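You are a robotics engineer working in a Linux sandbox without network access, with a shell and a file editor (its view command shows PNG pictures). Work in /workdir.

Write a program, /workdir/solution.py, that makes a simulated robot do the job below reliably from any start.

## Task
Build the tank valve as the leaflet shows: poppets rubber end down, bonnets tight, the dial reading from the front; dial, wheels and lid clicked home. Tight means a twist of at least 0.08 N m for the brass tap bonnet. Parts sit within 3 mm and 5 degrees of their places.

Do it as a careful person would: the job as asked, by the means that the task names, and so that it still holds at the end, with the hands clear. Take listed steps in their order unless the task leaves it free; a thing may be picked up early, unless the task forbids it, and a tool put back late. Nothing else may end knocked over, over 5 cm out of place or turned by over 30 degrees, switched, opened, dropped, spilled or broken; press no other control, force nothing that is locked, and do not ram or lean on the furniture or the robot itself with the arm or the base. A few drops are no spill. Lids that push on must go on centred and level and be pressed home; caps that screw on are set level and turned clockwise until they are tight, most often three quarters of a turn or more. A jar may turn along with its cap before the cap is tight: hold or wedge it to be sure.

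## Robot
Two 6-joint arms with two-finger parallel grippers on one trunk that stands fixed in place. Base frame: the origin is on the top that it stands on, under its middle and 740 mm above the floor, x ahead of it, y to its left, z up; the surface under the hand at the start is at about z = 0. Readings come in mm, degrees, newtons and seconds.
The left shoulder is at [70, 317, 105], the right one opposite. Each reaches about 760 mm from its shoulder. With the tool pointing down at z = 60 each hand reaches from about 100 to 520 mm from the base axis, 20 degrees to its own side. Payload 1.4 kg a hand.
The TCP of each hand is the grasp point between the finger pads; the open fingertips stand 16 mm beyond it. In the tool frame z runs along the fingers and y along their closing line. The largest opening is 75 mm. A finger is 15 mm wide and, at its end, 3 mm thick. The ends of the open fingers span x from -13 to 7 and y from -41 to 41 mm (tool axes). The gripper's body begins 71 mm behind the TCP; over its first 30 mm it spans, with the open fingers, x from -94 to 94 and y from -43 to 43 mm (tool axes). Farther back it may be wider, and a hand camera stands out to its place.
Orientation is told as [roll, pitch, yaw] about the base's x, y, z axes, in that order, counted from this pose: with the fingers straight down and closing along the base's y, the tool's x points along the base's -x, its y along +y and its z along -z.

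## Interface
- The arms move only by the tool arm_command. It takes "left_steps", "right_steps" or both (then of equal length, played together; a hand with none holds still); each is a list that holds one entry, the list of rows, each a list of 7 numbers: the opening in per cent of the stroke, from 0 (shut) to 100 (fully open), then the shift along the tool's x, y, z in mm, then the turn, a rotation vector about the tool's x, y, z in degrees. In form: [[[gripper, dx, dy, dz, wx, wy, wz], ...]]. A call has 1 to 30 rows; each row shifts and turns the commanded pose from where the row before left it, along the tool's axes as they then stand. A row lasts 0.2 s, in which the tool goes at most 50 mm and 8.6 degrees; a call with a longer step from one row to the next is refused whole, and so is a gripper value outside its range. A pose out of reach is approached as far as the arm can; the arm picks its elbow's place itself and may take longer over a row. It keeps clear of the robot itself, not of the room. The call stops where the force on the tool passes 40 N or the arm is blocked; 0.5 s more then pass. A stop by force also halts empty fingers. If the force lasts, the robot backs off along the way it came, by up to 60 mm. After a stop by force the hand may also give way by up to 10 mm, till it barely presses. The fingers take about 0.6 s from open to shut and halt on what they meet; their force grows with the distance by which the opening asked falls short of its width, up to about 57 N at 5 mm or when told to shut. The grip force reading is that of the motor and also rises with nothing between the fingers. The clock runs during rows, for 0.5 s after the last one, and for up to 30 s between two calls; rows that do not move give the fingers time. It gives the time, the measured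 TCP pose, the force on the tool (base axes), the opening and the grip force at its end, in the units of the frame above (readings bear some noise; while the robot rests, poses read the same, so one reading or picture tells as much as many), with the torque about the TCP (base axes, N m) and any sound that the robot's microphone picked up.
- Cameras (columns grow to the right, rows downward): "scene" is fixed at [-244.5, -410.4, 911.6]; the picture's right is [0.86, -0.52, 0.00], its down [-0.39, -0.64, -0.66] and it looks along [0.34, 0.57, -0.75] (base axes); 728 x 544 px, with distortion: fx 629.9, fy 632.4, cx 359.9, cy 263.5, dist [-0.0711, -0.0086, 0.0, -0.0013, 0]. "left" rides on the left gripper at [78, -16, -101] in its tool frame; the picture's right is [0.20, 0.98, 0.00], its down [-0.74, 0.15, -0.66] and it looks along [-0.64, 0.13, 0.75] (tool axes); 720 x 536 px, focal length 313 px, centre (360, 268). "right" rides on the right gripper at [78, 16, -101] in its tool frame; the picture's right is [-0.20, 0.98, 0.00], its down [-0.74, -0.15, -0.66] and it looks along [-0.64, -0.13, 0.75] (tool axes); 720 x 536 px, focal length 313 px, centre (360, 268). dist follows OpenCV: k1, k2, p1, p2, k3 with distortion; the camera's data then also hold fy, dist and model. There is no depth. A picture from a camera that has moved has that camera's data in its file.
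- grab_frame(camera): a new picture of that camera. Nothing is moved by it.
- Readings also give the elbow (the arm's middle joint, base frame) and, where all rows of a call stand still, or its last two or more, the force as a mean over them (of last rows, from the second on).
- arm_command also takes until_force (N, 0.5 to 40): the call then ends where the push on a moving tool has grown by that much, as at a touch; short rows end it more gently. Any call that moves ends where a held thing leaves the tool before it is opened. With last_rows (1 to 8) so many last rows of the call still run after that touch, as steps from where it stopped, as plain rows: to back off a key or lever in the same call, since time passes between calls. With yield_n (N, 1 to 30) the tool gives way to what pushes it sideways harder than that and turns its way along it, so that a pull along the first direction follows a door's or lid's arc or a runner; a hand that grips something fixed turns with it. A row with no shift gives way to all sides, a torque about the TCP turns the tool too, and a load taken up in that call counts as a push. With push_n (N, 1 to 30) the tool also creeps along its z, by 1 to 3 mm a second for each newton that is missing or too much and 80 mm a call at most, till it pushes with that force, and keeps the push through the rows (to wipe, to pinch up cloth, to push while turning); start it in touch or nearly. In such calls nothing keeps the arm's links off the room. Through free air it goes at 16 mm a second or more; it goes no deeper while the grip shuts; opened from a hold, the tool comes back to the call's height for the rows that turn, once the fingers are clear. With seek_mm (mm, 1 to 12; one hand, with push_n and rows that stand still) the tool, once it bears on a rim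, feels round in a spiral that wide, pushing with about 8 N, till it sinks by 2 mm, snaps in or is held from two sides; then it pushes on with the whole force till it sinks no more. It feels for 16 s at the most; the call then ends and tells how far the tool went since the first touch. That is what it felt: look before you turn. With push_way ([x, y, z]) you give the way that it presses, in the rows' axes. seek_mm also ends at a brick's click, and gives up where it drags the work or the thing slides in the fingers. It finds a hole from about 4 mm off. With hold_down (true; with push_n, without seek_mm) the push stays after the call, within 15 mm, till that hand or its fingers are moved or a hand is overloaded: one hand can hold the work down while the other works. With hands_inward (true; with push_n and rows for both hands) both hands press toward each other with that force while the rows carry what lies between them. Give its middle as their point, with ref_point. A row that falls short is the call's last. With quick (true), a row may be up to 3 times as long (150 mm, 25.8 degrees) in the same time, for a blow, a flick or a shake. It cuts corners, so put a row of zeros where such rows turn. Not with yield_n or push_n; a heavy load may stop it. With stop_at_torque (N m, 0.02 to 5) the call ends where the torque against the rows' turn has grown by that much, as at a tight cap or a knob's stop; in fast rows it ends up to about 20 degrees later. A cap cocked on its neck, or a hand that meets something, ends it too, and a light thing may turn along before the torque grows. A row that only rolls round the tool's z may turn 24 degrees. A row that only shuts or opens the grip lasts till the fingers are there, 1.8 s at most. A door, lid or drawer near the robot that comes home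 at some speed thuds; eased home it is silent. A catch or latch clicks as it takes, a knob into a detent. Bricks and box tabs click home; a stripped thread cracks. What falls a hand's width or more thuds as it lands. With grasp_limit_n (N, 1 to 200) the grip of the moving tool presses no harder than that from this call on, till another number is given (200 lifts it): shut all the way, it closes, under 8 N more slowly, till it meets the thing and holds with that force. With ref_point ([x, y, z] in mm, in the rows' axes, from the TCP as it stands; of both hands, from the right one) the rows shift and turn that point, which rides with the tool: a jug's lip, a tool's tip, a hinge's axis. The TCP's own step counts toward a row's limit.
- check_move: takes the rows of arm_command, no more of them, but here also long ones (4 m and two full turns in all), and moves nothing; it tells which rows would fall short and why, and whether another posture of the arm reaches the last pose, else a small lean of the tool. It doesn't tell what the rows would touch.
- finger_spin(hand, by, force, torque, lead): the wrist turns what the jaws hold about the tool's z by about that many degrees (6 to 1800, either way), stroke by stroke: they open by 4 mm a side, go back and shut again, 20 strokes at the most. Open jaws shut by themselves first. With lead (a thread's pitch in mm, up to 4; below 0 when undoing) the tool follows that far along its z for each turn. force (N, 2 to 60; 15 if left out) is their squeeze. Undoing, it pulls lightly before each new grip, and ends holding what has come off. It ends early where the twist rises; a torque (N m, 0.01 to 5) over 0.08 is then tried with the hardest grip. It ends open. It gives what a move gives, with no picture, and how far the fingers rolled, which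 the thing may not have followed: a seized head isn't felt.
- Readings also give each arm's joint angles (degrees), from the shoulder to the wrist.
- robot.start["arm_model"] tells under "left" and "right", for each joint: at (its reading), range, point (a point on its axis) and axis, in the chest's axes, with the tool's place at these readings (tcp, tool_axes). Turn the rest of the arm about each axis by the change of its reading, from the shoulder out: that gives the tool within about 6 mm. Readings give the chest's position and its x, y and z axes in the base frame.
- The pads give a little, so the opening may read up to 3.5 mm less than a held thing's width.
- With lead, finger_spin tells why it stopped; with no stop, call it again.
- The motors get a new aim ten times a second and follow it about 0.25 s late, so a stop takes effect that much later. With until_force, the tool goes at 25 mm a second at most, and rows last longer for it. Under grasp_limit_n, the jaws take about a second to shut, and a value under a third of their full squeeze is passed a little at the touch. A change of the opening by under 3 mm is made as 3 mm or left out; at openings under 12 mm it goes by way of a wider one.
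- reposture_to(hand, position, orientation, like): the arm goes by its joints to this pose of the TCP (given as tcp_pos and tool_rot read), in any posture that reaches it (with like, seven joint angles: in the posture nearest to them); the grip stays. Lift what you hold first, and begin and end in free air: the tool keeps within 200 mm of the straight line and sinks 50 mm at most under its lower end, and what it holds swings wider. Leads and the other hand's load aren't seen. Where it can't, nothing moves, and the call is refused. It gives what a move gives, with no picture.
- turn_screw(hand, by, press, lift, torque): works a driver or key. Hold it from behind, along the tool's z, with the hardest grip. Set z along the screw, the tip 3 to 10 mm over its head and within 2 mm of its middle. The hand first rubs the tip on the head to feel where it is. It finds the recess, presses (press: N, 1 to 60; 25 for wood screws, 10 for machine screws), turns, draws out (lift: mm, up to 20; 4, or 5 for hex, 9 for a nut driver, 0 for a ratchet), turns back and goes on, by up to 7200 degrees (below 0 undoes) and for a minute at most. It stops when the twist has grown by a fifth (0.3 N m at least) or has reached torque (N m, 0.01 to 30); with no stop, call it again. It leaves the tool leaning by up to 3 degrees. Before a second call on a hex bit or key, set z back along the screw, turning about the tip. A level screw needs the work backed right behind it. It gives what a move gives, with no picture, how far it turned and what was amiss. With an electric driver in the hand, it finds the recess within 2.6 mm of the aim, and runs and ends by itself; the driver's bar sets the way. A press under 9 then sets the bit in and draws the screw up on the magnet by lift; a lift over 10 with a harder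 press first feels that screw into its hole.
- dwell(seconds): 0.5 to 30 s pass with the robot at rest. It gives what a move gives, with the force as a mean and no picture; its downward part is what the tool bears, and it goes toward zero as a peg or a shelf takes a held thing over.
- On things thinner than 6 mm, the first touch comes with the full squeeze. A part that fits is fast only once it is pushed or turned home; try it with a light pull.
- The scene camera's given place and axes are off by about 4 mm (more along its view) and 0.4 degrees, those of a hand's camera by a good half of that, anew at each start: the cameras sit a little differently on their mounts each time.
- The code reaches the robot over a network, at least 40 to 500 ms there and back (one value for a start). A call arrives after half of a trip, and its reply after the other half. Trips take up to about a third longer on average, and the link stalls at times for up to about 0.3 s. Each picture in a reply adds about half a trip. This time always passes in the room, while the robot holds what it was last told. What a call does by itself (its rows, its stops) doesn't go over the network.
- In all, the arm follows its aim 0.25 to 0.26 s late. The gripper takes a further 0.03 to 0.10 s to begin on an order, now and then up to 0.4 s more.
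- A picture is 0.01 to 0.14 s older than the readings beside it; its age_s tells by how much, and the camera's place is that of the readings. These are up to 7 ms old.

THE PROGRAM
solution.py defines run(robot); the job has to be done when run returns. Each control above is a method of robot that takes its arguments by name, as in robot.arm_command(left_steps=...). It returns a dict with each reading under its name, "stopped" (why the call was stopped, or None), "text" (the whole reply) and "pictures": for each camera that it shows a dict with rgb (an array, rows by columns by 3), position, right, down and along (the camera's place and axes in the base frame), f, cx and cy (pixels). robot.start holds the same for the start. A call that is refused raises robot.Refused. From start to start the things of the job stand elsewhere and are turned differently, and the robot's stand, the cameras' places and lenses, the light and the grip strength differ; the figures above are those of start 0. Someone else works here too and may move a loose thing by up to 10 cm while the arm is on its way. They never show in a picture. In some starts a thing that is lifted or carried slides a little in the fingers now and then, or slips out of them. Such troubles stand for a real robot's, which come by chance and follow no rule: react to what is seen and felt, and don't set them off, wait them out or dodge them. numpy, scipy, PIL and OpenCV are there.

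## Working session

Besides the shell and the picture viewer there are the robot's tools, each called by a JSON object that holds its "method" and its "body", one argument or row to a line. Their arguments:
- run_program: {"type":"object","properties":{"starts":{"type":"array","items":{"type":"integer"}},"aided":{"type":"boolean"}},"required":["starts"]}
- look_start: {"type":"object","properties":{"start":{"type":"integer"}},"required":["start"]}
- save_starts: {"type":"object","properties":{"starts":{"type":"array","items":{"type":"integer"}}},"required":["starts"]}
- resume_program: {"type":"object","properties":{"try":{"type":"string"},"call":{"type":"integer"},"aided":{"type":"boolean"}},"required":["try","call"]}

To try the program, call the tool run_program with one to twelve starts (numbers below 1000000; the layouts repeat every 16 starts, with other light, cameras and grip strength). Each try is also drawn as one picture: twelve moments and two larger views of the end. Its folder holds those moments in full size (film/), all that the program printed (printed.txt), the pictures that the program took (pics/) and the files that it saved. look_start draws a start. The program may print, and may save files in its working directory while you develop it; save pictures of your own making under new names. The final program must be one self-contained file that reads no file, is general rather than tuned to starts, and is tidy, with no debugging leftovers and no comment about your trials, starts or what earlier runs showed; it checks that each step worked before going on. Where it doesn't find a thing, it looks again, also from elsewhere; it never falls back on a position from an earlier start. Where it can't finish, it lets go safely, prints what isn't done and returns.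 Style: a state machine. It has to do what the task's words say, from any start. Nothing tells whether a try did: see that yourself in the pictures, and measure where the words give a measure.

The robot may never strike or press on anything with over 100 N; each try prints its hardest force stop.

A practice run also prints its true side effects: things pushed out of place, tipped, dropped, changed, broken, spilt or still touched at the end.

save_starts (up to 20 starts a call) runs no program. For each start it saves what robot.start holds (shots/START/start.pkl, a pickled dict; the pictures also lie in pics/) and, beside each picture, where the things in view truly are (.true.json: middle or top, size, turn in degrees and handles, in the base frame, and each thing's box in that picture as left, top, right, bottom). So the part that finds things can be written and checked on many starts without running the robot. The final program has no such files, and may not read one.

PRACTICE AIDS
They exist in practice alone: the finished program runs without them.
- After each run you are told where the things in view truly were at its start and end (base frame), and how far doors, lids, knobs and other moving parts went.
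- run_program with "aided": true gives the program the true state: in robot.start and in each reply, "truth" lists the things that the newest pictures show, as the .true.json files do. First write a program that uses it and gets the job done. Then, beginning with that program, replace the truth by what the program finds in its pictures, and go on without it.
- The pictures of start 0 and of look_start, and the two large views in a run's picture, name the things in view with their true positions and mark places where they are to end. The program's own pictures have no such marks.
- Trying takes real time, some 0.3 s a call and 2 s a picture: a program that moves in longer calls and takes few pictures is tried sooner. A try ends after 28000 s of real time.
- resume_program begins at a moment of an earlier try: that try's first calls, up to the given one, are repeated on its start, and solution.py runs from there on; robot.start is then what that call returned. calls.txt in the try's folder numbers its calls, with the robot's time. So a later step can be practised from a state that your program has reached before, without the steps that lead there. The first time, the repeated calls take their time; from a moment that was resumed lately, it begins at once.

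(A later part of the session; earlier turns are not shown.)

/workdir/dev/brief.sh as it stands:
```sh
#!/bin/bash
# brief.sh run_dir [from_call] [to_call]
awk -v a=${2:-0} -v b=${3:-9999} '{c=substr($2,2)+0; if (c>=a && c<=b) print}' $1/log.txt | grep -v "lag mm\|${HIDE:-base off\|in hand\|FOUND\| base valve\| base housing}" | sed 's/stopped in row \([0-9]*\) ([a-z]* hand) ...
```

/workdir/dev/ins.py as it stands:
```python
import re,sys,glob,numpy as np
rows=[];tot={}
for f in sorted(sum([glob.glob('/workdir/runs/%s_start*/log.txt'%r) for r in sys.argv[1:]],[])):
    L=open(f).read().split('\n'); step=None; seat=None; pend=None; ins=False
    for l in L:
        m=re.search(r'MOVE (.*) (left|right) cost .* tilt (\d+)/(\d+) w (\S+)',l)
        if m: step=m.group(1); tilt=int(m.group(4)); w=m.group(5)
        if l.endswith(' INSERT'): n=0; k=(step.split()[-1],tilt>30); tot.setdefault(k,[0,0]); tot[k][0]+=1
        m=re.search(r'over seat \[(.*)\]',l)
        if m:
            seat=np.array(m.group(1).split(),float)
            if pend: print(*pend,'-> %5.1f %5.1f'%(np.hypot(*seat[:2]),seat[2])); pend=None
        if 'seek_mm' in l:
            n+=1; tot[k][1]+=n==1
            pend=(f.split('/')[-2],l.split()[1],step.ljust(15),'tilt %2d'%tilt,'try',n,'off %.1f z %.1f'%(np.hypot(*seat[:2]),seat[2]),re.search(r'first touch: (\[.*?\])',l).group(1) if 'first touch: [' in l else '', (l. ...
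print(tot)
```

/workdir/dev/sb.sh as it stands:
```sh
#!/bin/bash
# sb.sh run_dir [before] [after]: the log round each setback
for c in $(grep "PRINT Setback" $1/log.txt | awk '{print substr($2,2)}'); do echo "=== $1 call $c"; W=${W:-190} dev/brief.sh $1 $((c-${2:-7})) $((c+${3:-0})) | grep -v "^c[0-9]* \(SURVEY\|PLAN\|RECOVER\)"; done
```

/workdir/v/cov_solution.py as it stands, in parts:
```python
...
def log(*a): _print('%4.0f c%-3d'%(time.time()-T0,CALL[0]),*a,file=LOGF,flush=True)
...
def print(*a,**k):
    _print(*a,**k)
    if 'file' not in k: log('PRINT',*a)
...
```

{"method": "run_program", "body": {
  "starts": [226,227,228,229,230,231,232,233,234,235,236,237]
}}

```text
start 226: the program ran to its end; ended at 1057 s after 549 calls; force stops 0; side effects: none; picture: runs/041_start226/film.png
truly, at the start (base frame, mm): tap poppet middle [125.0, 6.0, 24.0], turned -77.0 degrees; tap poppet middle [171.0, -82.0, 14.0], turned -155.0 degrees; gauge magnet rotor middle [362.0, 300.0, 10.0], turned 77.0 degrees; yellow valve housing middle [378.0, -347.0, 38.0], turned 87.0 degrees; vent hose stub middle [236.0, -237.0, 19.0], turned 119.0 degrees; vent hose stub middle [350.0, -483.0, 19.0], turned 30.0 degrees; brass tap bonnet middle [319.0, 83.0, 16.0], turned -98.0 degrees; red hand wheel middle [455.0, 4.0, 8.0], turned 51.0 degrees; brass tap bonnet middle [154.0, 176.0, 16.0], turned -51.0 degrees; green hand wheel middle [278.0, 326.0, 8.0], turned 77.0 degrees; level dial middle [318.0, 187.0, 8.0], turned 148.0 degrees; clear housing lid middle [455.0, 144.0, 14.0], turned 33.0 degrees; tank valve leaflet middle [578.0, -278.0, 133.0], turned -89.0 degrees; small drilled block middle [129.0, -14.0, 11.0], turned -77.0 degrees
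truly, at the end (base frame, mm): yellow valve housing middle [315.0, -100.0, 78.0], turned 90.0 degrees; vent hose stub middle [315.0, -178.0, 97.0], turned -90.0 degrees; vent hose stub middle [316.0, -22.0, 97.0], turned 90.0 degrees; brass tap bonnet middle [329.0, -73.0, 88.0], turned -120.0 degrees; red hand wheel middle [329.0, -73.0, 101.0], turned 28.0 degrees; brass tap bonnet middle [329.0, -127.0, 88.0], turned -120.0 degrees; green hand wheel middle [329.0, -127.0, 101.0], turned 90.0 degrees; level dial middle [293.0, -100.0, 82.0], turned -88.0 degrees; clear housing lid middle [315.0, -100.0, 123.0], turned -90.0 degrees
Setback: the dial has slipped out of the fingers
The valve is built.

start 227: the program ran to its end; ended at 1341 s after 570 calls; force stops 0; side effects: none; picture: runs/041_start227/film.png
truly, at the start (base frame, mm): tap poppet middle [174.0, 80.0, 24.0], turned -76.0 degrees; tap poppet middle [192.0, -69.0, 14.0], turned 35.0 degrees; yellow valve housing middle [425.0, -323.0, 38.0], turned -149.0 degrees; vent hose stub middle [406.0, -459.0, 19.0], turned 43.0 degrees; vent hose stub middle [125.0, -496.0, 19.0], turned -94.0 degrees; brass tap bonnet middle [328.0, 185.0, 16.0], turned -104.0 degrees; red hand wheel middle [129.0, -86.0, 8.0], turned -86.0 degrees; brass tap bonnet middle [173.0, 272.0, 11.0], turned 11.0 degrees; green hand wheel middle [50.0, 98.0, 8.0], turned 27.0 degrees; level dial middle [321.0, 236.0, 8.0], turned -94.0 degrees; clear housing lid middle [446.0, 119.0, 14.0], turned 174.0 degrees; tank valve leaflet middle [653.0, -135.0, 133.0], turned -91.0 degrees; small drilled block middle [179.0, 60.0, 11.0], turned -76.0 degrees
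truly, at the end (base frame, mm): yellow valve housing middle [315.0, -100.0, 78.0], turned -90.0 degrees; vent hose stub middle [316.0, -22.0, 97.0], turned 90.0 degrees; vent hose stub middle [315.0, -178.0, 97.0], turned -90.0 degrees; brass tap bonnet middle [329.0, -73.0, 88.0], turned 180.0 degrees; red hand wheel middle [329.0, -73.0, 101.0], turned -90.0 degrees; brass tap bonnet middle [329.0, -127.0, 88.0], turned -121.0 degrees; level dial middle [293.0, -100.0, 82.0], turned -90.0 degrees; clear housing lid middle [315.0, -100.0, 123.0], turned 90.0 degrees
Setback: the right bonnet does not go in
The valve is built.

start 228: the program ran to its end; ended at 1180 s after 544 calls; force stops 0; side effects: none; picture: runs/041_start228/film.png
truly, at the start (base frame, mm): tap poppet middle [352.0, 145.0, 24.0], turned -69.0 degrees; tap poppet middle [366.0, 108.0, 24.0], turned -69.0 degrees; gauge magnet rotor middle [416.0, 47.0, 10.0], turned -100.0 degrees; yellow valve housing middle [429.0, -302.0, 38.0], turned -80.0 degrees; vent hose stub middle [143.0, -159.0, 19.0], turned 24.0 degrees; vent hose stub middle [276.0, -590.0, 19.0], turned 37.0 degrees; brass tap bonnet middle [162.0, 96.0, 16.0], turned -123.0 degrees; red hand wheel middle [219.0, 57.0, 8.0], turned 32.0 degrees; brass tap bonnet middle [311.0, 212.0, 11.0], turned -179.0 degrees; green hand wheel middle [169.0, 227.0, 8.0], turned -150.0 degrees; level dial middle [410.0, 297.0, 8.0], turned -120.0 degrees; clear housing lid middle [593.0, 174.0, 14.0], turned -88.0 degrees; small drilled block middle [359.0, 126.0, 11.0], turned -69.0 degrees; tank valve leaflet middle [667.0, -224.0, 133.0], turned -90.0 degrees
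truly, at the end (base frame, mm): yellow valve housing middle [315.0, -100.0, 78.0], turned -90.0 degrees; vent hose stub middle [316.0, -178.0, 97.0], turned -90.0 degrees; vent hose stub middle [315.0, -23.0, 97.0], turned 90.0 degrees; brass tap bonnet middle [329.0, -73.0, 88.0], turned 180.0 degrees; red hand wheel middle [329.0, -73.0, 101.0], turned -90.0 degrees; brass tap bonnet middle [329.0, -127.0, 88.0], turned 180.0 degrees; green hand wheel middle [329.0, -127.0, 101.0], turned 120.0 degrees; level dial middle [293.0, -100.0, 82.0], turned -90.0 degrees; clear housing lid middle [315.0, -100.0, 123.0], turned -180.0 degrees
Setback: the hose stub has slipped out of the fingers
The valve is built.

start 229: the program ran to its end; ended at 1032 s after 512 calls; force stops 0; side effects: none; picture: runs/041_start229/film.png
truly, at the start (base frame, mm): tap poppet middle [276.0, -59.0, 24.0], turned -54.0 degrees; tap poppet middle [357.0, -152.0, 14.0], turned -14.0 degrees; gauge magnet rotor middle [356.0, 123.0, 10.0], turned -149.0 degrees; yellow valve housing middle [150.0, -520.0, 38.0], turned -148.0 degrees; vent hose stub middle [402.0, -553.0, 19.0], turned -39.0 degrees; vent hose stub middle [499.0, -360.0, 19.0], turned 6.0 degrees; brass tap bonnet middle [166.0, 28.0, 11.0], turned 174.0 degrees; brass tap bonnet middle [262.0, 18.0, 16.0], turned -57.0 degrees; green hand wheel middle [467.0, 64.0, 8.0], turned 99.0 degrees; level dial middle [255.0, 75.0, 8.0], turned 20.0 degrees; clear housing lid middle [457.0, -83.0, 14.0], turned 179.0 degrees; tank valve leaflet middle [660.0, -353.0, 133.0], turned -89.0 degrees; small drilled block middle [287.0, -75.0, 11.0], turned -54.0 degrees
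truly, at the end (base frame, mm): tap poppet middle [329.0, -273.0, 76.0], turned 141.0 degrees; tap poppet middle [329.0, -327.0, 76.0], turned -44.0 degrees; gauge magnet rotor middle [293.0, -300.0, 72.0], turned 165.0 degrees; yellow valve housing middle [315.0, -300.0, 78.0], turned -90.0 degrees; vent hose stub middle [315.0, -377.0, 97.0], turned -90.0 degrees; vent hose stub middle [316.0, -222.0, 97.0], turned 90.0 degrees; brass tap bonnet middle [329.0, -327.0, 88.0], turned -120.0 degrees; red hand wheel middle [329.0, -273.0, 101.0], turned -60.0 degrees; brass tap bonnet middle [329.0, -273.0, 88.0], turned -120.0 degrees; green hand wheel middle [329.0, -327.0, 101.0], turned 91.0 degrees; level dial middle [293.0, -300.0, 82.0], turned -90.0 degrees; clear housing lid middle [315.0, -300.0, 123.0], turned 180.0 degrees
The valve is built.

start 230: the program ran to its end; ended at 1359 s after 577 calls; force stops 0; side effects: none; picture: runs/041_start230/film.png
truly, at the start (base frame, mm): tap poppet middle [168.0, -63.0, 24.0], turned -96.0 degrees; tap poppet middle [281.0, -34.0, 14.0], turned 34.0 degrees; gauge magnet rotor middle [289.0, 95.0, 10.0], turned -34.0 degrees; yellow valve housing middle [107.0, -619.0, 38.0], turned -116.0 degrees; vent hose stub middle [243.0, -303.0, 19.0], turned -65.0 degrees; brass tap bonnet middle [294.0, 15.0, 16.0], turned -74.0 degrees; red hand wheel middle [507.0, -83.0, 8.0], turned -110.0 degrees; brass tap bonnet middle [266.0, 176.0, 11.0], turned 154.0 degrees; green hand wheel middle [203.0, 80.0, 8.0], turned 170.0 degrees; level dial middle [402.0, 35.0, 8.0], turned -96.0 degrees; clear housing lid middle [556.0, 137.0, 14.0], turned -109.0 degrees; tank valve leaflet middle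 [537.0, -414.0, 133.0], turned -98.0 degrees; small drilled block middle [166.0, -82.0, 11.0], turned -96.0 degrees
truly, at the end (base frame, mm): yellow valve housing middle [315.0, -200.0, 78.0], turned -90.0 degrees; vent hose stub middle [316.0, -122.0, 97.0], turned 90.0 degrees; vent hose stub middle [315.0, -278.0, 97.0], turned -90.0 degrees; brass tap bonnet middle [329.0, -173.0, 88.0], turned -120.0 degrees; red hand wheel middle [329.0, -173.0, 101.0], turned -90.0 degrees; brass tap bonnet middle [329.0, -227.0, 88.0], turned -60.0 degrees; green hand wheel middle [329.0, -227.0, 101.0], turned 60.0 degrees; level dial middle [293.0, -200.0, 82.0], turned -88.0 degrees; clear housing lid middle [315.0, -200.0, 123.0], turned -90.0 degrees
Setback: the bonnet does not get down to the bench there
Setback: the housing has slipped out of the fingers
Setback: the housing has slipped out of the fingers
Setback: the housing has slipped out of the fingers
The valve is built.

start 231: the program ran to its end; ended at 1418 s after 587 calls; force stops 0; side effects: none; picture: runs/041_start231/film.png
truly, at the start (base frame, mm): tap poppet middle [380.0, 125.0, 24.0], turned -99.0 degrees; tap poppet middle [173.0, -78.0, 14.0], turned 62.0 degrees; gauge magnet rotor middle [457.0, -43.0, 10.0], turned 147.0 degrees; yellow valve housing middle [313.0, -405.0, 38.0], turned -169.0 degrees; vent hose stub middle [400.0, -236.0, 19.0], turned 120.0 degrees; vent hose stub middle [146.0, -191.0, 19.0], turned -93.0 degrees; brass tap bonnet middle [137.0, 181.0, 16.0], turned -86.0 degrees; red hand wheel middle [260.0, 147.0, 8.0], turned 117.0 degrees; brass tap bonnet middle [232.0, 254.0, 11.0], turned 93.0 degrees; green hand wheel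 middle [449.0, 63.0, 8.0], turned 80.0 degrees; level dial middle [347.0, 326.0, 8.0], turned 34.0 degrees; clear housing lid middle [572.0, 192.0, 14.0], turned 107.0 degrees; small drilled block middle [377.0, 105.0, 11.0], turned -99.0 degrees; tank valve leaflet middle [655.0, -268.0, 133.0], turned -96.0 degrees
truly, at the end (base frame, mm): yellow valve housing middle [315.0, -100.0, 78.0], turned -90.0 degrees; vent hose stub middle [316.0, -23.0, 97.0], turned 90.0 degrees; vent hose stub middle [316.0, -178.0, 97.0], turned -90.0 degrees; brass tap bonnet middle [329.0, -73.0, 88.0], turned 180.0 degrees; red hand wheel middle [329.0, -73.0, 101.0], turned 91.0 degrees; brass tap bonnet middle [329.0, -127.0, 88.0], turned -179.0 degrees; green hand wheel middle [329.0, -127.0, 101.0], turned 58.0 degrees; level dial middle [293.0, -100.0, 82.0], turned -91.0 degrees; clear housing lid middle [315.0, -100.0, 123.0], turned 90.0 degrees
Setback: the fingers did not get down to the bonnet
Setback: the dial has slipped out of the fingers
Setback: the left arm did not arrive (None)
The valve is built.

start 232: the program ran to its end; ended at 1154 s after 500 calls; force stops 0; side effects: none; picture: runs/041_start232/film.png
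truly, at the start (base frame, mm): tap poppet middle [304.0, 209.0, 24.0], turned -58.0 degrees; tap poppet middle [239.0, 108.0, 14.0], turned -70.0 degrees; gauge magnet rotor middle [447.0, 79.0, 10.0], turned -122.0 degrees; yellow valve housing middle [422.0, -243.0, 38.0], turned 71.0 degrees; vent hose stub middle [294.0, -362.0, 19.0], turned -177.0 degrees; vent hose stub middle [158.0, -210.0, 19.0], turned -14.0 degrees; brass tap bonnet middle [180.0, 203.0, 16.0], turned -97.0 degrees; red hand wheel middle [160.0, 91.0, 8.0], turned 33.0 degrees; brass tap bonnet middle [172.0, 406.0, 11.0], turned -15.0 degrees; green hand wheel middle [463.0, 196.0, 8.0], turned 21.0 degrees; level dial middle [382.0, 410.0, 8.0], turned 67.0 degrees; clear housing lid middle [519.0, 334.0, 14.0], turned 18.0 degrees; small drilled block middle [315.0, 192.0, 11.0], turned -58.0 degrees; tank valve leaflet middle [662.0, -111.0, 133.0], turned -92.0 degrees
truly, at the end (base frame, mm): yellow valve housing middle [315.0, 0.0, 78.0], turned 90.0 degrees; vent hose stub middle [314.0, -77.0, 97.0], turned -90.0 degrees; vent hose stub middle [315.0, 78.0, 97.0], turned 90.0 degrees; brass tap bonnet middle [329.0, 27.0, 88.0], turned 120.0 degrees; red hand wheel middle [329.0, 27.0, 101.0], turned -30.0 degrees; green hand wheel middle [329.0, -27.0, 101.0], turned -30.0 degrees; level dial middle [293.0, 0.0, 82.0], turned -90.0 degrees; clear housing lid middle [315.0, 0.0, 123.0], turned 0.0 degrees; small drilled block middle [315.0, 192.0, 11.0], turned -58.0 degrees
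The valve is built.

start 233: the program ran to its end; ended at 1222 s after 507 calls; force stops 0; side effects: none; picture: runs/041_start233/film.png
truly, at the start (base frame, mm): tap poppet middle [371.0, 178.0, 24.0], turned -65.0 degrees; tap poppet middle [171.0, 82.0, 14.0], turned 175.0 degrees; gauge magnet rotor middle [318.0, 450.0, 10.0], turned 118.0 degrees; yellow valve housing middle [259.0, -244.0, 38.0], turned -160.0 degrees; vent hose stub middle [386.0, -262.0, 19.0], turned 85.0 degrees; vent hose stub middle [421.0, -388.0, 19.0], turned 95.0 degrees; brass tap bonnet middle [145.0, 234.0, 16.0], turned -63.0 degrees; red hand wheel middle [137.0, 1.0, 8.0], turned -103.0 degrees; brass tap bonnet middle [236.0, 252.0, 11.0], turned 120.0 degrees; green hand wheel middle [462.0, 39.0, 8.0], turned -87.0 degrees; level dial middle [331.0, 318.0, 8.0], turned -119.0 degrees; clear housing lid middle [532.0, 373.0, 14.0], turned 88.0 degrees; small drilled block middle [379.0, 160.0, 11.0], turned -65.0 degrees; tank valve leaflet middle [633.0, -27.0, 133.0], turned -98.0 degrees
truly, at the end (base frame, mm): yellow valve housing middle [315.0, 0.0, 78.0], turned -90.0 degrees; vent hose stub middle [314.0, 78.0, 97.0], turned 90.0 degrees; vent hose stub middle [315.0, -77.0, 97.0], turned -90.0 degrees; brass tap bonnet middle [329.0, 27.0, 88.0], turned 120.0 degrees; red hand wheel middle [329.0, 27.0, 101.0], turned -150.0 degrees; green hand wheel middle [329.0, -27.0, 101.0], turned -120.0 degrees; level dial middle [293.0, 0.0, 82.0], turned -90.0 degrees; clear housing lid middle [315.0, 0.0, 123.0], turned 0.0 degrees
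The valve is built.

start 234: the program ran to its end; ended at 1456 s after 735 calls; force stops 0; side effects: none; picture: runs/041_start234/film.png
truly, at the start (base frame, mm): tap poppet middle [372.0, -285.0, 24.0], turned -28.0 degrees; tap poppet middle [408.0, -304.0, 24.0], turned -28.0 degrees; gauge magnet rotor middle [254.0, -361.0, 10.0], turned -95.0 degrees; yellow valve housing middle [753.0, 14.0, 38.0], turned -171.0 degrees; vent hose stub middle [615.0, -125.0, 19.0], turned -141.0 degrees; vent hose stub middle [750.0, -116.0, 19.0], turned -120.0 degrees; brass tap bonnet middle [221.0, -121.0, 16.0], turned -10.0 degrees; red hand wheel middle [318.0, -23.0, 8.0], turned 99.0 degrees; brass tap bonnet middle [121.0, -170.0, 11.0], turned -95.0 degrees; green hand wheel middle [313.0, -101.0, 8.0], turned 142.0 degrees; level dial middle [109.0, -92.0, 8.0], turned -1.0 degrees; clear housing lid middle [221.0, 137.0, 14.0], turned 46.0 degrees; small drilled block middle [390.0, -294.0, 11.0], turned -28.0 degrees; tank valve leaflet middle [595.0, 227.0, 133.0], turned -4.0 degrees
truly, at the end (base frame, mm): yellow valve housing middle [500.0, -85.0, 78.0], turned 0.0 degrees; brass tap bonnet middle [473.0, -71.0, 88.0], turned -150.0 degrees; red hand wheel middle [473.0, -71.0, 101.0], turned 60.0 degrees; level dial middle [500.0, -107.0, 82.0], turned -1.0 degrees; clear housing lid middle [500.0, -85.0, 123.0], turned 0.0 degrees; small drilled block middle [391.0, -294.0, 11.0], turned -28.0 degrees
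Setback: the fingers did not get down to the bonnet
The valve is built.

start 235: the program ran to its end; ended at 1129 s after 493 calls; force stops 0; side effects: none; picture: runs/041_start235/film.png
truly, at the start (base frame, mm): tap poppet middle [151.0, 169.0, 24.0], turned -78.0 degrees; tap poppet middle [151.0, 38.0, 14.0], turned 49.0 degrees; gauge magnet rotor middle [273.0, 406.0, 10.0], turned -171.0 degrees; yellow valve housing middle [295.0, -298.0, 38.0], turned 22.0 degrees; vent hose stub middle [431.0, -361.0, 19.0], turned 116.0 degrees; vent hose stub middle [84.0, -142.0, 19.0], turned -46.0 degrees; brass tap bonnet middle [327.0, 180.0, 16.0], turned -67.0 degrees; red hand wheel middle [184.0, -82.0, 8.0], turned 45.0 degrees; brass tap bonnet middle [220.0, 304.0, 11.0], turned 159.0 degrees; green hand wheel middle [427.0, 380.0, 8.0], turned -163.0 degrees; level dial middle [336.0, 251.0, 8.0], turned -99.0 degrees; clear housing lid middle [460.0, 208.0, 14.0], turned 76.0 degrees; tank valve leaflet middle [608.0, -154.0, 133.0], turned -94.0 degrees; small drilled block middle [155.0, 150.0, 11.0], turned -78.0 degrees
truly, at the end (base frame, mm): yellow valve housing middle [315.0, 0.0, 78.0], turned 90.0 degrees; vent hose stub middle [315.0, 78.0, 97.0], turned 90.0 degrees; vent hose stub middle [315.0, -78.0, 97.0], turned -90.0 degrees; brass tap bonnet middle [329.0, 27.0, 88.0], turned -59.0 degrees; red hand wheel middle [329.0, 27.0, 101.0], turned 150.0 degrees; brass tap bonnet middle [329.0, -27.0, 88.0], turned -61.0 degrees; level dial middle [293.0, 0.0, 82.0], turned -89.0 degrees; clear housing lid middle [315.0, 0.0, 123.0], turned 90.0 degrees
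The valve is built.

start 236: the program ran to its end; ended at 1200 s after 573 calls; force stops 0; side effects: none; picture: runs/041_start236/film.png
truly, at the start (base frame, mm): tap poppet middle [241.0, 57.0, 24.0], turned -116.0 degrees; gauge magnet rotor middle [529.0, 166.0, 10.0], turned 70.0 degrees; yellow valve housing middle [295.0, -315.0, 38.0], turned 166.0 degrees; vent hose stub middle [317.0, -473.0, 19.0], turned -67.0 degrees; vent hose stub middle [148.0, -333.0, 19.0], turned -160.0 degrees; brass tap bonnet middle [159.0, 81.0, 11.0], turned -100.0 degrees; red hand wheel middle [174.0, -34.0, 8.0], turned -28.0 degrees; brass tap bonnet middle [374.0, 174.0, 11.0], turned -1.0 degrees; green hand wheel middle [220.0, 345.0, 8.0], turned -178.0 degrees; level dial middle [232.0, 184.0, 8.0], turned -139.0 degrees; clear housing lid middle [566.0, 54.0, 14.0], turned 89.0 degrees; tank valve leaflet middle [578.0, -294.0, 133.0], turned -94.0 degrees; small drilled block middle [250.0, 75.0, 11.0], turned -116.0 degrees
truly, at the end (base frame, mm): yellow valve housing middle [315.0, -100.0, 78.0], turned -90.0 degrees; vent hose stub middle [315.0, -22.0, 97.0], turned 90.0 degrees; vent hose stub middle [316.0, -177.0, 97.0], turned -90.0 degrees; red hand wheel middle [329.0, -73.0, 101.0], turned -90.0 degrees; brass tap bonnet middle [329.0, -127.0, 88.0], turned -178.0 degrees; green hand wheel middle [329.0, -127.0, 101.0], turned 0.0 degrees; level dial middle [293.0, -100.0, 82.0], turned -90.0 degrees; clear housing lid middle [315.0, -100.0, 123.0], turned 180.0 degrees
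Setback: the rotor has slid in the fingers
The valve is built.

start 237: the program ran to its end; ended at 1300 s after 663 calls; force stops 0; side effects: none; picture: runs/041_start237/film.png
truly, at the start (base frame, mm): tap poppet middle [343.0, 198.0, 24.0], turned -76.0 degrees; tap poppet middle [195.0, 52.0, 14.0], turned -32.0 degrees; gauge magnet rotor middle [97.0, 68.0, 10.0], turned -91.0 degrees; yellow valve housing middle [275.0, -241.0, 38.0], turned -123.0 degrees; vent hose stub middle [414.0, -225.0, 19.0], turned -68.0 degrees; vent hose stub middle [465.0, -409.0, 19.0], turned -30.0 degrees; brass tap bonnet middle [180.0, 197.0, 16.0], turned -120.0 degrees; red hand wheel middle [460.0, -96.0, 8.0], turned -166.0 degrees; brass tap bonnet middle [160.0, 357.0, 11.0], turned 24.0 degrees; green hand wheel middle [461.0, 48.0, 8.0], turned -164.0 degrees; level dial middle [219.0, 416.0, 8.0], turned 135.0 degrees; clear housing lid middle [481.0, 376.0, 14.0], turned 107.0 degrees; small drilled block middle [348.0, 179.0, 11.0], turned -76.0 degrees; tank valve leaflet middle [617.0, -28.0, 133.0], turned -92.0 degrees
truly, at the end (base frame, mm): yellow valve housing middle [315.0, 0.0, 78.0], turned -90.0 degrees; vent hose stub middle [315.0, 78.0, 97.0], turned 90.0 degrees; vent hose stub middle [315.0, -78.0, 97.0], turned -90.0 degrees; red hand wheel middle [329.0, 27.0, 101.0], turned -150.0 degrees; brass tap bonnet middle [329.0, -27.0, 88.0], turned 0.0 degrees; green hand wheel middle [329.0, -27.0, 101.0], turned -180.0 degrees; level dial middle [293.0, 0.0, 82.0], turned -89.0 degrees; clear housing lid middle [315.0, 0.0, 123.0], turned -90.0 degrees; small drilled block middle [348.0, 179.0, 11.0], turned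 -76.0 degrees
Setback: the right bonnet does not go in
Setback: the hose stub has slipped out of the fingers
The valve is built.
```

```bash
cd /workdir; W=200 dev/sb.sh runs/041_start230 12 1 | cut -c1-220 | tail -48; grep -E "MOVE housing" runs/041_start230/log.txt | cut -c1-200
```

```text
c452 arm r 3 {'grasp_limit_n': 57.0} t1093 tcp [51.9, -649.9, 68.0] F [-0.3, 0.0, 1.9] w 2.6
c453 arm r 5 t1095 tcp [52.1, -652.2, 109.8] F [-0.3, 0.3, -1.6] w 2.6
c454 load housing q0.69 902 at [ 107.4 -620.9 76.2] tilt 1.2 yaw -25.7
c454 CARRY
c455 arm r 20 t1100 tcp [58.5, -649.2, 157.4] F [0.4, -0.2, -0.7] w 0.0 stopped in row 4 (right hand): the held thing left the tool; the commanded pose is now the measured one
c455 PRINT Setback: the housing has slipped out of the fingers
c456 arm r 10 t1104 tcp [80.7, -576.8, 224.7] F [-0.3, -0.8, -1.0] w 15.0
=== runs/041_start230 call 466
c454 load housing q0.69 902 at [ 107.4 -620.9 76.2] tilt 1.2 yaw -25.7
c454 CARRY
c455 arm r 20 t1100 tcp [58.5, -649.2, 157.4] F [0.4, -0.2, -0.7] w 0.0 stopped in row 4 (right hand): the held thing left the tool; the commanded pose is now the measured one
c455 PRINT Setback: the housing has slipped out of the fingers
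c456 arm r 10 t1104 tcp [80.7, -576.8, 224.7] F [-0.3, -0.8, -1.0] w 15.0
c457 dwe r 0 {'seconds': 0.5} t1105 tcp [80.7, -576.8, 224.7] F [-0.2, -0.4, 0.1] w 15.0
c458 view 458 leads [] missing []
c458 MOVE housing right cost 9.0 from [ 82.8 -630.9 37.6] tilt 15/15 w 3 bite 8 final
c458 APPROACH
c459 arm r 10 t1111 tcp [67.1, -546.5, 115.8] F [0.3, 1.1, -1.3] w 25.0
c460 dwe r 0 {'seconds': 0.5} t1113 tcp [67.1, -546.6, 115.8] F [0.0, 0.5, -0.6] w 25.0
c461 confirm housing True at [ 82.6 -631.3 35.4] tilt 0 yaw -12 doubt 1.7 scores [0.72, 0.72, 0.53, 0.48]
c461 GRASP
c462 arm r 2 t1116 tcp [65.9, -546.9, 92.1] F [1.1, 0.6, 0.4] w 25.0
c463 arm r 5 u12 t1118 tcp [67.7, -546.7, 68.4] F [-0.6, -1.2, -0.3] w 25.0
c464 arm r 1 t1119 tcp [67.0, -547.0, 67.3] F [-0.8, 1.0, 0.7] w 25.0
c465 arm r 3 {'grasp_limit_n': 57.0} t1121 tcp [67.7, -547.2, 67.4] F [0.7, -0.4, 1.3] w 2.6
c466 arm r 5 t1123 tcp [67.2, -546.5, 112.9] F [0.1, 0.6, -0.4] w 0.0 stopped in row 5 (right hand): the held thing left the tool; the commanded pose is now the measured one
c466 PRINT Setback: the housing has slipped out of the fingers
c467 arm r 10 t1126 tcp [112.9, -631.3, 204.9] F [-0.3, 0.3, -1.1] w 15.0
=== runs/041_start230 call 479
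c467 arm r 10 t1126 tcp [112.9, -631.3, 204.9] F [-0.3, 0.3, -1.1] w 15.0
c468 dwe r 0 {'seconds': 0.5} t1127 tcp [112.9, -631.3, 205.0] F [-0.5, 0.6, -0.6] w 15.0
c469 view 469 leads [] missing []
c469 MOVE housing right cost 9.0 from [ 79.8 -627.9 37.6] tilt 15/15 w 3 bite 8 final
c469 APPROACH
c470 arm r 10 t1134 tcp [63.3, -544.4, 115.4] F [0.5, -0.4, -0.6] w 25.0
c471 dwe r 0 {'seconds': 0.5} t1135 tcp [63.3, -544.4, 115.4] F [0.7, -0.6, 0.4] w 25.0
c472 confirm housing True at [ 80.3 -628.3 35.5] tilt 0 yaw -12 doubt 1.7 scores [0.71, 0.71, 0.58, 0.56]
c472 GRASP
c473 arm r 2 t1138 tcp [65.1, -543.1, 92.8] F [0.2, 0.1, 0.1] w 25.0
c474 arm r 6 u12 t1140 tcp [64.6, -544.4, 67.2] F [-0.8, -0.6, 0.4] w 25.0
c475 arm r 3 {'grasp_limit_n': 57.0} t1142 tcp [65.5, -544.2, 66.2] F [0.3, 0.5, 0.5] w 2.6
c476 arm r 5 t1144 tcp [65.7, -541.3, 110.0] F [-0.3, -0.6, -2.0] w 2.6
c477 load housing q0.80 788 at [ 79.8 -625.2 78.2] tilt 1.4 yaw -12.3
c477 CARRY
c478 arm r 24 t1155 tcp [260.5, -426.0, 134.0] F [-1.4, 1.0, -1.6] w 2.6
c479 arm r 24 t1157 tcp [302.6, -335.8, 145.5] F [-1.0, 0.4, -0.1] w 0.0 stopped in row 8 (right hand): the held thing left the tool; the commanded pose is now the measured one
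c479 PRINT Setback: the housing has slipped out of the fingers
c480 arm r 8 t1160 tcp [249.6, -400.9, 169.1] F [0.4, 0.5, -0.1] w 15.0
1021 c427 MOVE housing right cost 24.9 from [ 243.8 -301.1   18.9] tilt 15/15 w 31.5 bite 5 RELAY [240.  90.   0.] tilt 0>0
1052 c445 MOVE housing right cost 8.7 from [ 105.8 -618.8   37.6] tilt 15/15 w 3 bite 8 final
1085 c458 MOVE housing right cost 9.0 from [  82.8 -630.9   37.6] tilt 15/15 w 3 bite 8 final
1104 c469 MOVE housing right cost 9.0 from [  79.8 -627.9   37.6] tilt 15/15 w 3 bite 8 final
1147 c482 MOVE housing right cost 7.5 from [ 323.  -427.9   37.6] tilt 15/15 w 3 bite 8 final
```

```bash
cd /workdir; W=330 dev/sb.sh runs/041_start231 8 6 | cut -c1-330 | tail -17; for s in 227 237; do echo == $s; grep -E "MOVE right bonnet|PRINT" runs/041_start$s/log.txt | cut -c1-160; done
```

```text
c382 confirm dial True at [119.8 88.6 17.6] tilt 90 yaw 63 doubt 0.9 scores [0.58, 0.58, 0.57, 0.27]
c382 MOVE dial left cost 50.9 from [119.8 88.6 17.7] tilt 45/45 w 36 bite 1 RELAY [ 240. -240. 0.] tilt 90>0
c382 APPROACH
c383 arm l 27 t1008 tcp [298.3, 370.5, 291.9] F [0.8, 0.4, 0.1] w 58.3
c384 arm l 26 t1012 tcp [198.9, 186.6, 110.2] F [-0.3, 0.8, -0.6] w 58.3 left hand out of reach, approached as far as the arm can: row 17 (row 17: the arm would meet the robot's body; short by 8.0 mm and 3.0 degrees)
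c385 dwe l 0 {'seconds': 0.5} t1013 tcp [199.1, 186.9, 110.5] F [0.5, 0.1, -0.4] w 58.3
c385 PRINT Setback: the left arm did not arrive (None)
c385 MOVE dial left cost 49.6 from [119.8 88.6 17.7] tilt 54/38 w 36 bite 1 RELAY [120. 90. 0.] tilt 90>0
c385 APPROACH
c386 arm l 30 t1024 tcp [107.6, 101.4, 74.4] F [0.1, 0.5, 0.6] w 58.3
c387 dwe l 0 {'seconds': 0.5} t1025 tcp [107.6, 101.4, 74.4] F [-0.9, -0.6, 1.0] w 58.3
c388 confirm dial True at [120.4 88.1 17.6] tilt 90 yaw -118 doubt 2.1 scores [0.67, 0.67, 0.66, 0.2]
c388 MOVE dial right cost 55.0 from [120.4 88.1 17.7] tilt 54/38 w 36 bite 4 RELAY [ 150. -120. 0.] tilt 90>0
c388 APPROACH
c389 arm l 26 t1034 tcp [284.6, 301.8, 431.2] F [-0.1, 0.1, -2.0] w 58.3
c390 dwe l 0 {'seconds': 0.5} t1035 tcp [284.4, 302.0, 430.6] F [0.0, -0.5, 0.3] w 58.3
c391 arm r 27 t1042 tcp [116.5, 78.6, 76.9] F [-1.2, -0.7, -1.1] w 57.8
== 227
 664 c205 MOVE right bonnet left cost 58.3 from [174.  275.1  10.9] tilt 38/52 w 25 bite 4 final
 792 c271 PRINT Setback: the right bonnet does not go in
 807 c279 MOVE right bonnet right cost 2.8 from [ 181.  -183.8   16.2] tilt 8/8 w 22 bite 4.0 final
1289 c570 PRINT The valve is built.
== 237
 629 c204 MOVE right bonnet left cost 104.9 from [161.5 356.6  10.9] tilt 30/30 w 32 bite 3 RELAY [180.  196.2  10.9] tilt 90>90
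 635 c208 MOVE right bonnet left cost 44.6 from [225.3 339.   10.9] tilt 37/52 w 25 bite 4 final
 748 c275 PRINT Setback: the right bonnet does not go in
 767 c285 MOVE right bonnet right cost 3.9 from [ 390.6 -150.7   16.2] tilt 15/15 w 22 bite 4.0 final
1142 c524 PRINT Setback: the hose stub has slipped out of the fingers
1348 c663 PRINT The valve is built.
```

```bash
cd /workdir; python3 - <<'E'
import glob,re,collections
n=collections.Counter(); s=collections.Counter(); per=collections.Counter(); multi=[]
for d in sorted(glob.glob('runs/0[2-4]*_start*')):
    if int(d[5:8])<25 or int(d[5:8]) in (26,28,30,33,34,36) or '038_start216' in d: continue
    try: L=open(d+'/log.txt').read().split('\n')
    except: continue
    last=None; sl=[]
    for i,l in enumerate(L):
        m=re.search(r'confirm (.*?) True',l)
        if m and last is None: last=m.group(1)
        if l.endswith('APPROACH'): last=None
        if l.endswith(' GRASP'): n[last]+=1
        m=re.search(r'PRINT Setback: the (.*) has slipped',l)
        if m: s[m.group(1)]+=1; sl.append(m.group(1))
    per[len(sl)]+=1
    if len(sl)>1: multi.append((d[5:],sl))
for k in n: print(k,n[k],s[k],'%.3f'%(s[k]/n[k]))
print(per); [print(*m) for m in multi]
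E
dev/ins.py 041 | tail -30
```

```text
poppet 223 3 0.013
bonnet 306 8 0.026
rotor 118 7 0.059
dial 119 6 0.050
red wheel 107 0 0.000
green wheel 113 1 0.009
hose stub 289 11 0.038
housing 122 4 0.033
lid 111 2 0.018
Counter({0: 79, 1: 23, 2: 3, 3: 3, 4: 1})
025_start151 ['bonnet', 'hose stub', 'hose stub', 'hose stub']
029_start172 ['bonnet', 'rotor']
029_start176 ['poppet', 'bonnet', 'lid']
032_start195 ['dial', 'dial', 'hose stub']
035_start208 ['bonnet', 'rotor']
040_start204 ['rotor', 'hose stub']
041_start230 ['housing', 'housing', 'housing']bash: dev/ins.py: Permission denied
```

```bash
cd /workdir; grep -A1 "load housing" runs/041_start230/log.txt | cut -c1-200 | head -30; for d in runs/041_start22[6-9] runs/039_start216 runs/040_start206 runs/038_start214; do echo $d; grep -A1 "load housing" $d/log.txt | grep "in hand" | head -3 | cut -c1-200; done; sed -n 452,456p runs/041_start230/calls.txt | cut -c1-300; grep -n "HOUSING = " -A6 src/d_parts.py
```

```text
1065 c454    load housing q0.69 902 at [ 107.4 -620.9   76.2] tilt 1.2 yaw -25.7
1065 c454       in hand [-0.7  0.3  2.1 -0.2 -1.   0.2] slide [-1.1  0.4  1.7 -0.4 -1.1  0.1]
--
1112 c477    load housing q0.80 788 at [  79.8 -625.2   78.2] tilt 1.4 yaw -12.3
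1112 c477       in hand [ 0.1  0.1 -2.1 -0.3  0.3  0.2] slide [ 0.5  0.2 -1.5 -0.4  0.4  0.2]
--
1156 c491    load housing q0.84 873 at [ 323.2 -426.    80.9] tilt 0.3 yaw -4.7
1156 c491       in hand [ 0.4  0.6 -1.7  0.1  0.4  0.3] slide [ 0.3  0.5 -0.7  0.3  0.1  0. ]
--
1167 c494    load housing q0.84 872 at [ 314.8 -200.8  160.1] tilt 0.4 yaw 0.2
1167 c494       in hand [ 0.5  0.6 -1.7  0.2  0.4  0.4] slide [ 0.  0. -0.  0.  0.  0.]
--
1171 c498    load housing q0.84 690 at [ 315.9 -197.    89.7] tilt 0.9 yaw 0.4
1171 c498       in hand [ 0.5  0.5 -1.7  0.1  0.5  0.3] slide [ 0.1 -0.1 -0.1  0.   0.1  0. ]
--
1176 c502    load housing q0.87 601 at [ 314.5 -197.5   81.7] tilt 0.5 yaw 0.0
1176 c502       in hand [ 0.4  0.5 -1.5  0.   0.6  0.3] slide [ 0.  -0.1  0.2 -0.1  0.2  0. ]
runs/041_start226
1013 c459       in hand [ 0.   0.5 -1.2 -0.1  0.3  0.1] slide [ 0.2  0.5 -0.5  0.3  0.3  0. ]
1023 c462       in hand [ 0.9  0.5  1.3 -0.   0.   0.1] slide [ 0.8  0.   2.5  0.1 -0.3  0. ]
1026 c466       in hand [ 0.8  0.5  1.3 -0.1 -0.   0.2] slide [ 0.7 -0.   2.4 -0.  -0.3  0.1]
runs/041_start227
1151 c474       in hand [-0.1  0.5 -1.   0.1  0.3  0.4] slide [-0.   0.5 -0.9  0.   0.2  0.2]
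1163 c477       in hand [-0.1  0.5 -0.8  0.1  0.3  0.4] slide [-0.   0.   0.2  0.  -0.  -0. ]
1168 c482       in hand [-0.1  0.5 -0.9 -0.   0.4  0.4] slide [ 0.   0.   0.1 -0.1  0.   0. ]
runs/041_start228
 956 c416       in hand [ 0.1  0.1 -0.7  0.1  0.4 -0. ] slide [ 0.2  0.1 -0.2  0.1  0.3 -0.4]
 966 c419       in hand [ 1.3  0.1  3.2  0.1 -0.1 -0. ] slide [ 1.1 -0.   3.9 -0.1 -0.6 -0. ]
 970 c424       in hand [ 1.3  0.1  3.2 -0.  -0.2 -0. ] slide [ 1.1 -0.   3.9 -0.2 -0.6  0. ]
runs/041_start229
 873 c417       in hand [ 0.   0.   0.1 -0.2  0.1  0. ] slide [ 1.   0.1 -0.5 -0.2  0.1  0.3]
 884 c421       in hand [ 0.1  0.3 -0.1 -0.3  0.1  0.1] slide [ 0.   0.3 -0.2 -0.1  0.   0.1]
 890 c425       in hand [ 0.1  0.2 -0.2 -0.4  0.1  0.1] slide [ 0.1  0.2 -0.3 -0.2  0.   0. ]
runs/039_start216
 458 c423       in hand [ 0.1  0.2 -0.9  0.  -0.1  0. ] slide [ 0.4  0.2 -0.5  0.1  0.3  0.1]
 462 c426       in hand [ 0.1  0.1 -0.7 -0.  -0.1  0. ] slide [-0.  -0.1  0.1 -0.  -0.   0. ]
 465 c430       in hand [ 0.1  0.1 -0.7 -0.1 -0.1  0. ] slide [-0.  -0.1  0.1 -0.1 -0.   0. ]
runs/040_start206
 611 c435       in hand [ 0.9  0.2 -2.6 -0.1  0.1  0.1] slide [ 1.6  0.3 -1.6 -0.   0.  -0.2]
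 628 c439       in hand [ 0.9  0.2 -2.3 -0.1  0.1  0.2] slide [ 0.  -0.   0.2  0.   0.   0. ]
 630 c444       in hand [ 0.9  0.2 -2.3 -0.2  0.1  0.2] slide [ 0.  -0.   0.3 -0.   0.   0. ]
runs/038_start214
 704 c417       in hand [ 0.1  0.4 -0.7  0.  -0.1  0. ] slide [-0.2  0.4 -0.6  0.2  0.   0.2]
 713 c421       in hand [ 0.1  0.5 -0.7  0.1 -0.   0.1] slide [-0.   0.   0.   0.1  0.   0. ]
 718 c426       in hand [ 0.1  0.4 -0.8  0.1  0.   0.1] slide [ 0.  -0.  -0.1  0.1  0.1  0. ]
452 1093.2 s arm_command
453 1095.1 s arm_command
454 1095.6 s grab_frame
455 1100.4 s arm_command
456 1103.8 s arm_command
175:HOUSING = Kind("housing", "yellow", housing_shape(), 180, [
176-    grip for side in (-WALL_MIDDLE, WALL_MIDDLE) for grip in
177-    pinches((side, 0, 60), 3, (90, 270), (8,))
178-    + [grip for x in (-38, 38) for grip in pinches((x, side, 60), 3, (0, 180), (8,), cost=4)]
179-    + [grip for y in (-30, -15, 15, 30) for grip in pinches((side, y, 66), 3, (90, 270), (6,), 67.5, ROUGH)]
180-    + [grip for y in (-30, -22, -15, 15, 22, 30)
181-       for grip in pinches((side, y, 70), 3, (90, 270), (4,), 72.5, ROUGH + 10, step=2.5, least=65)]])
```

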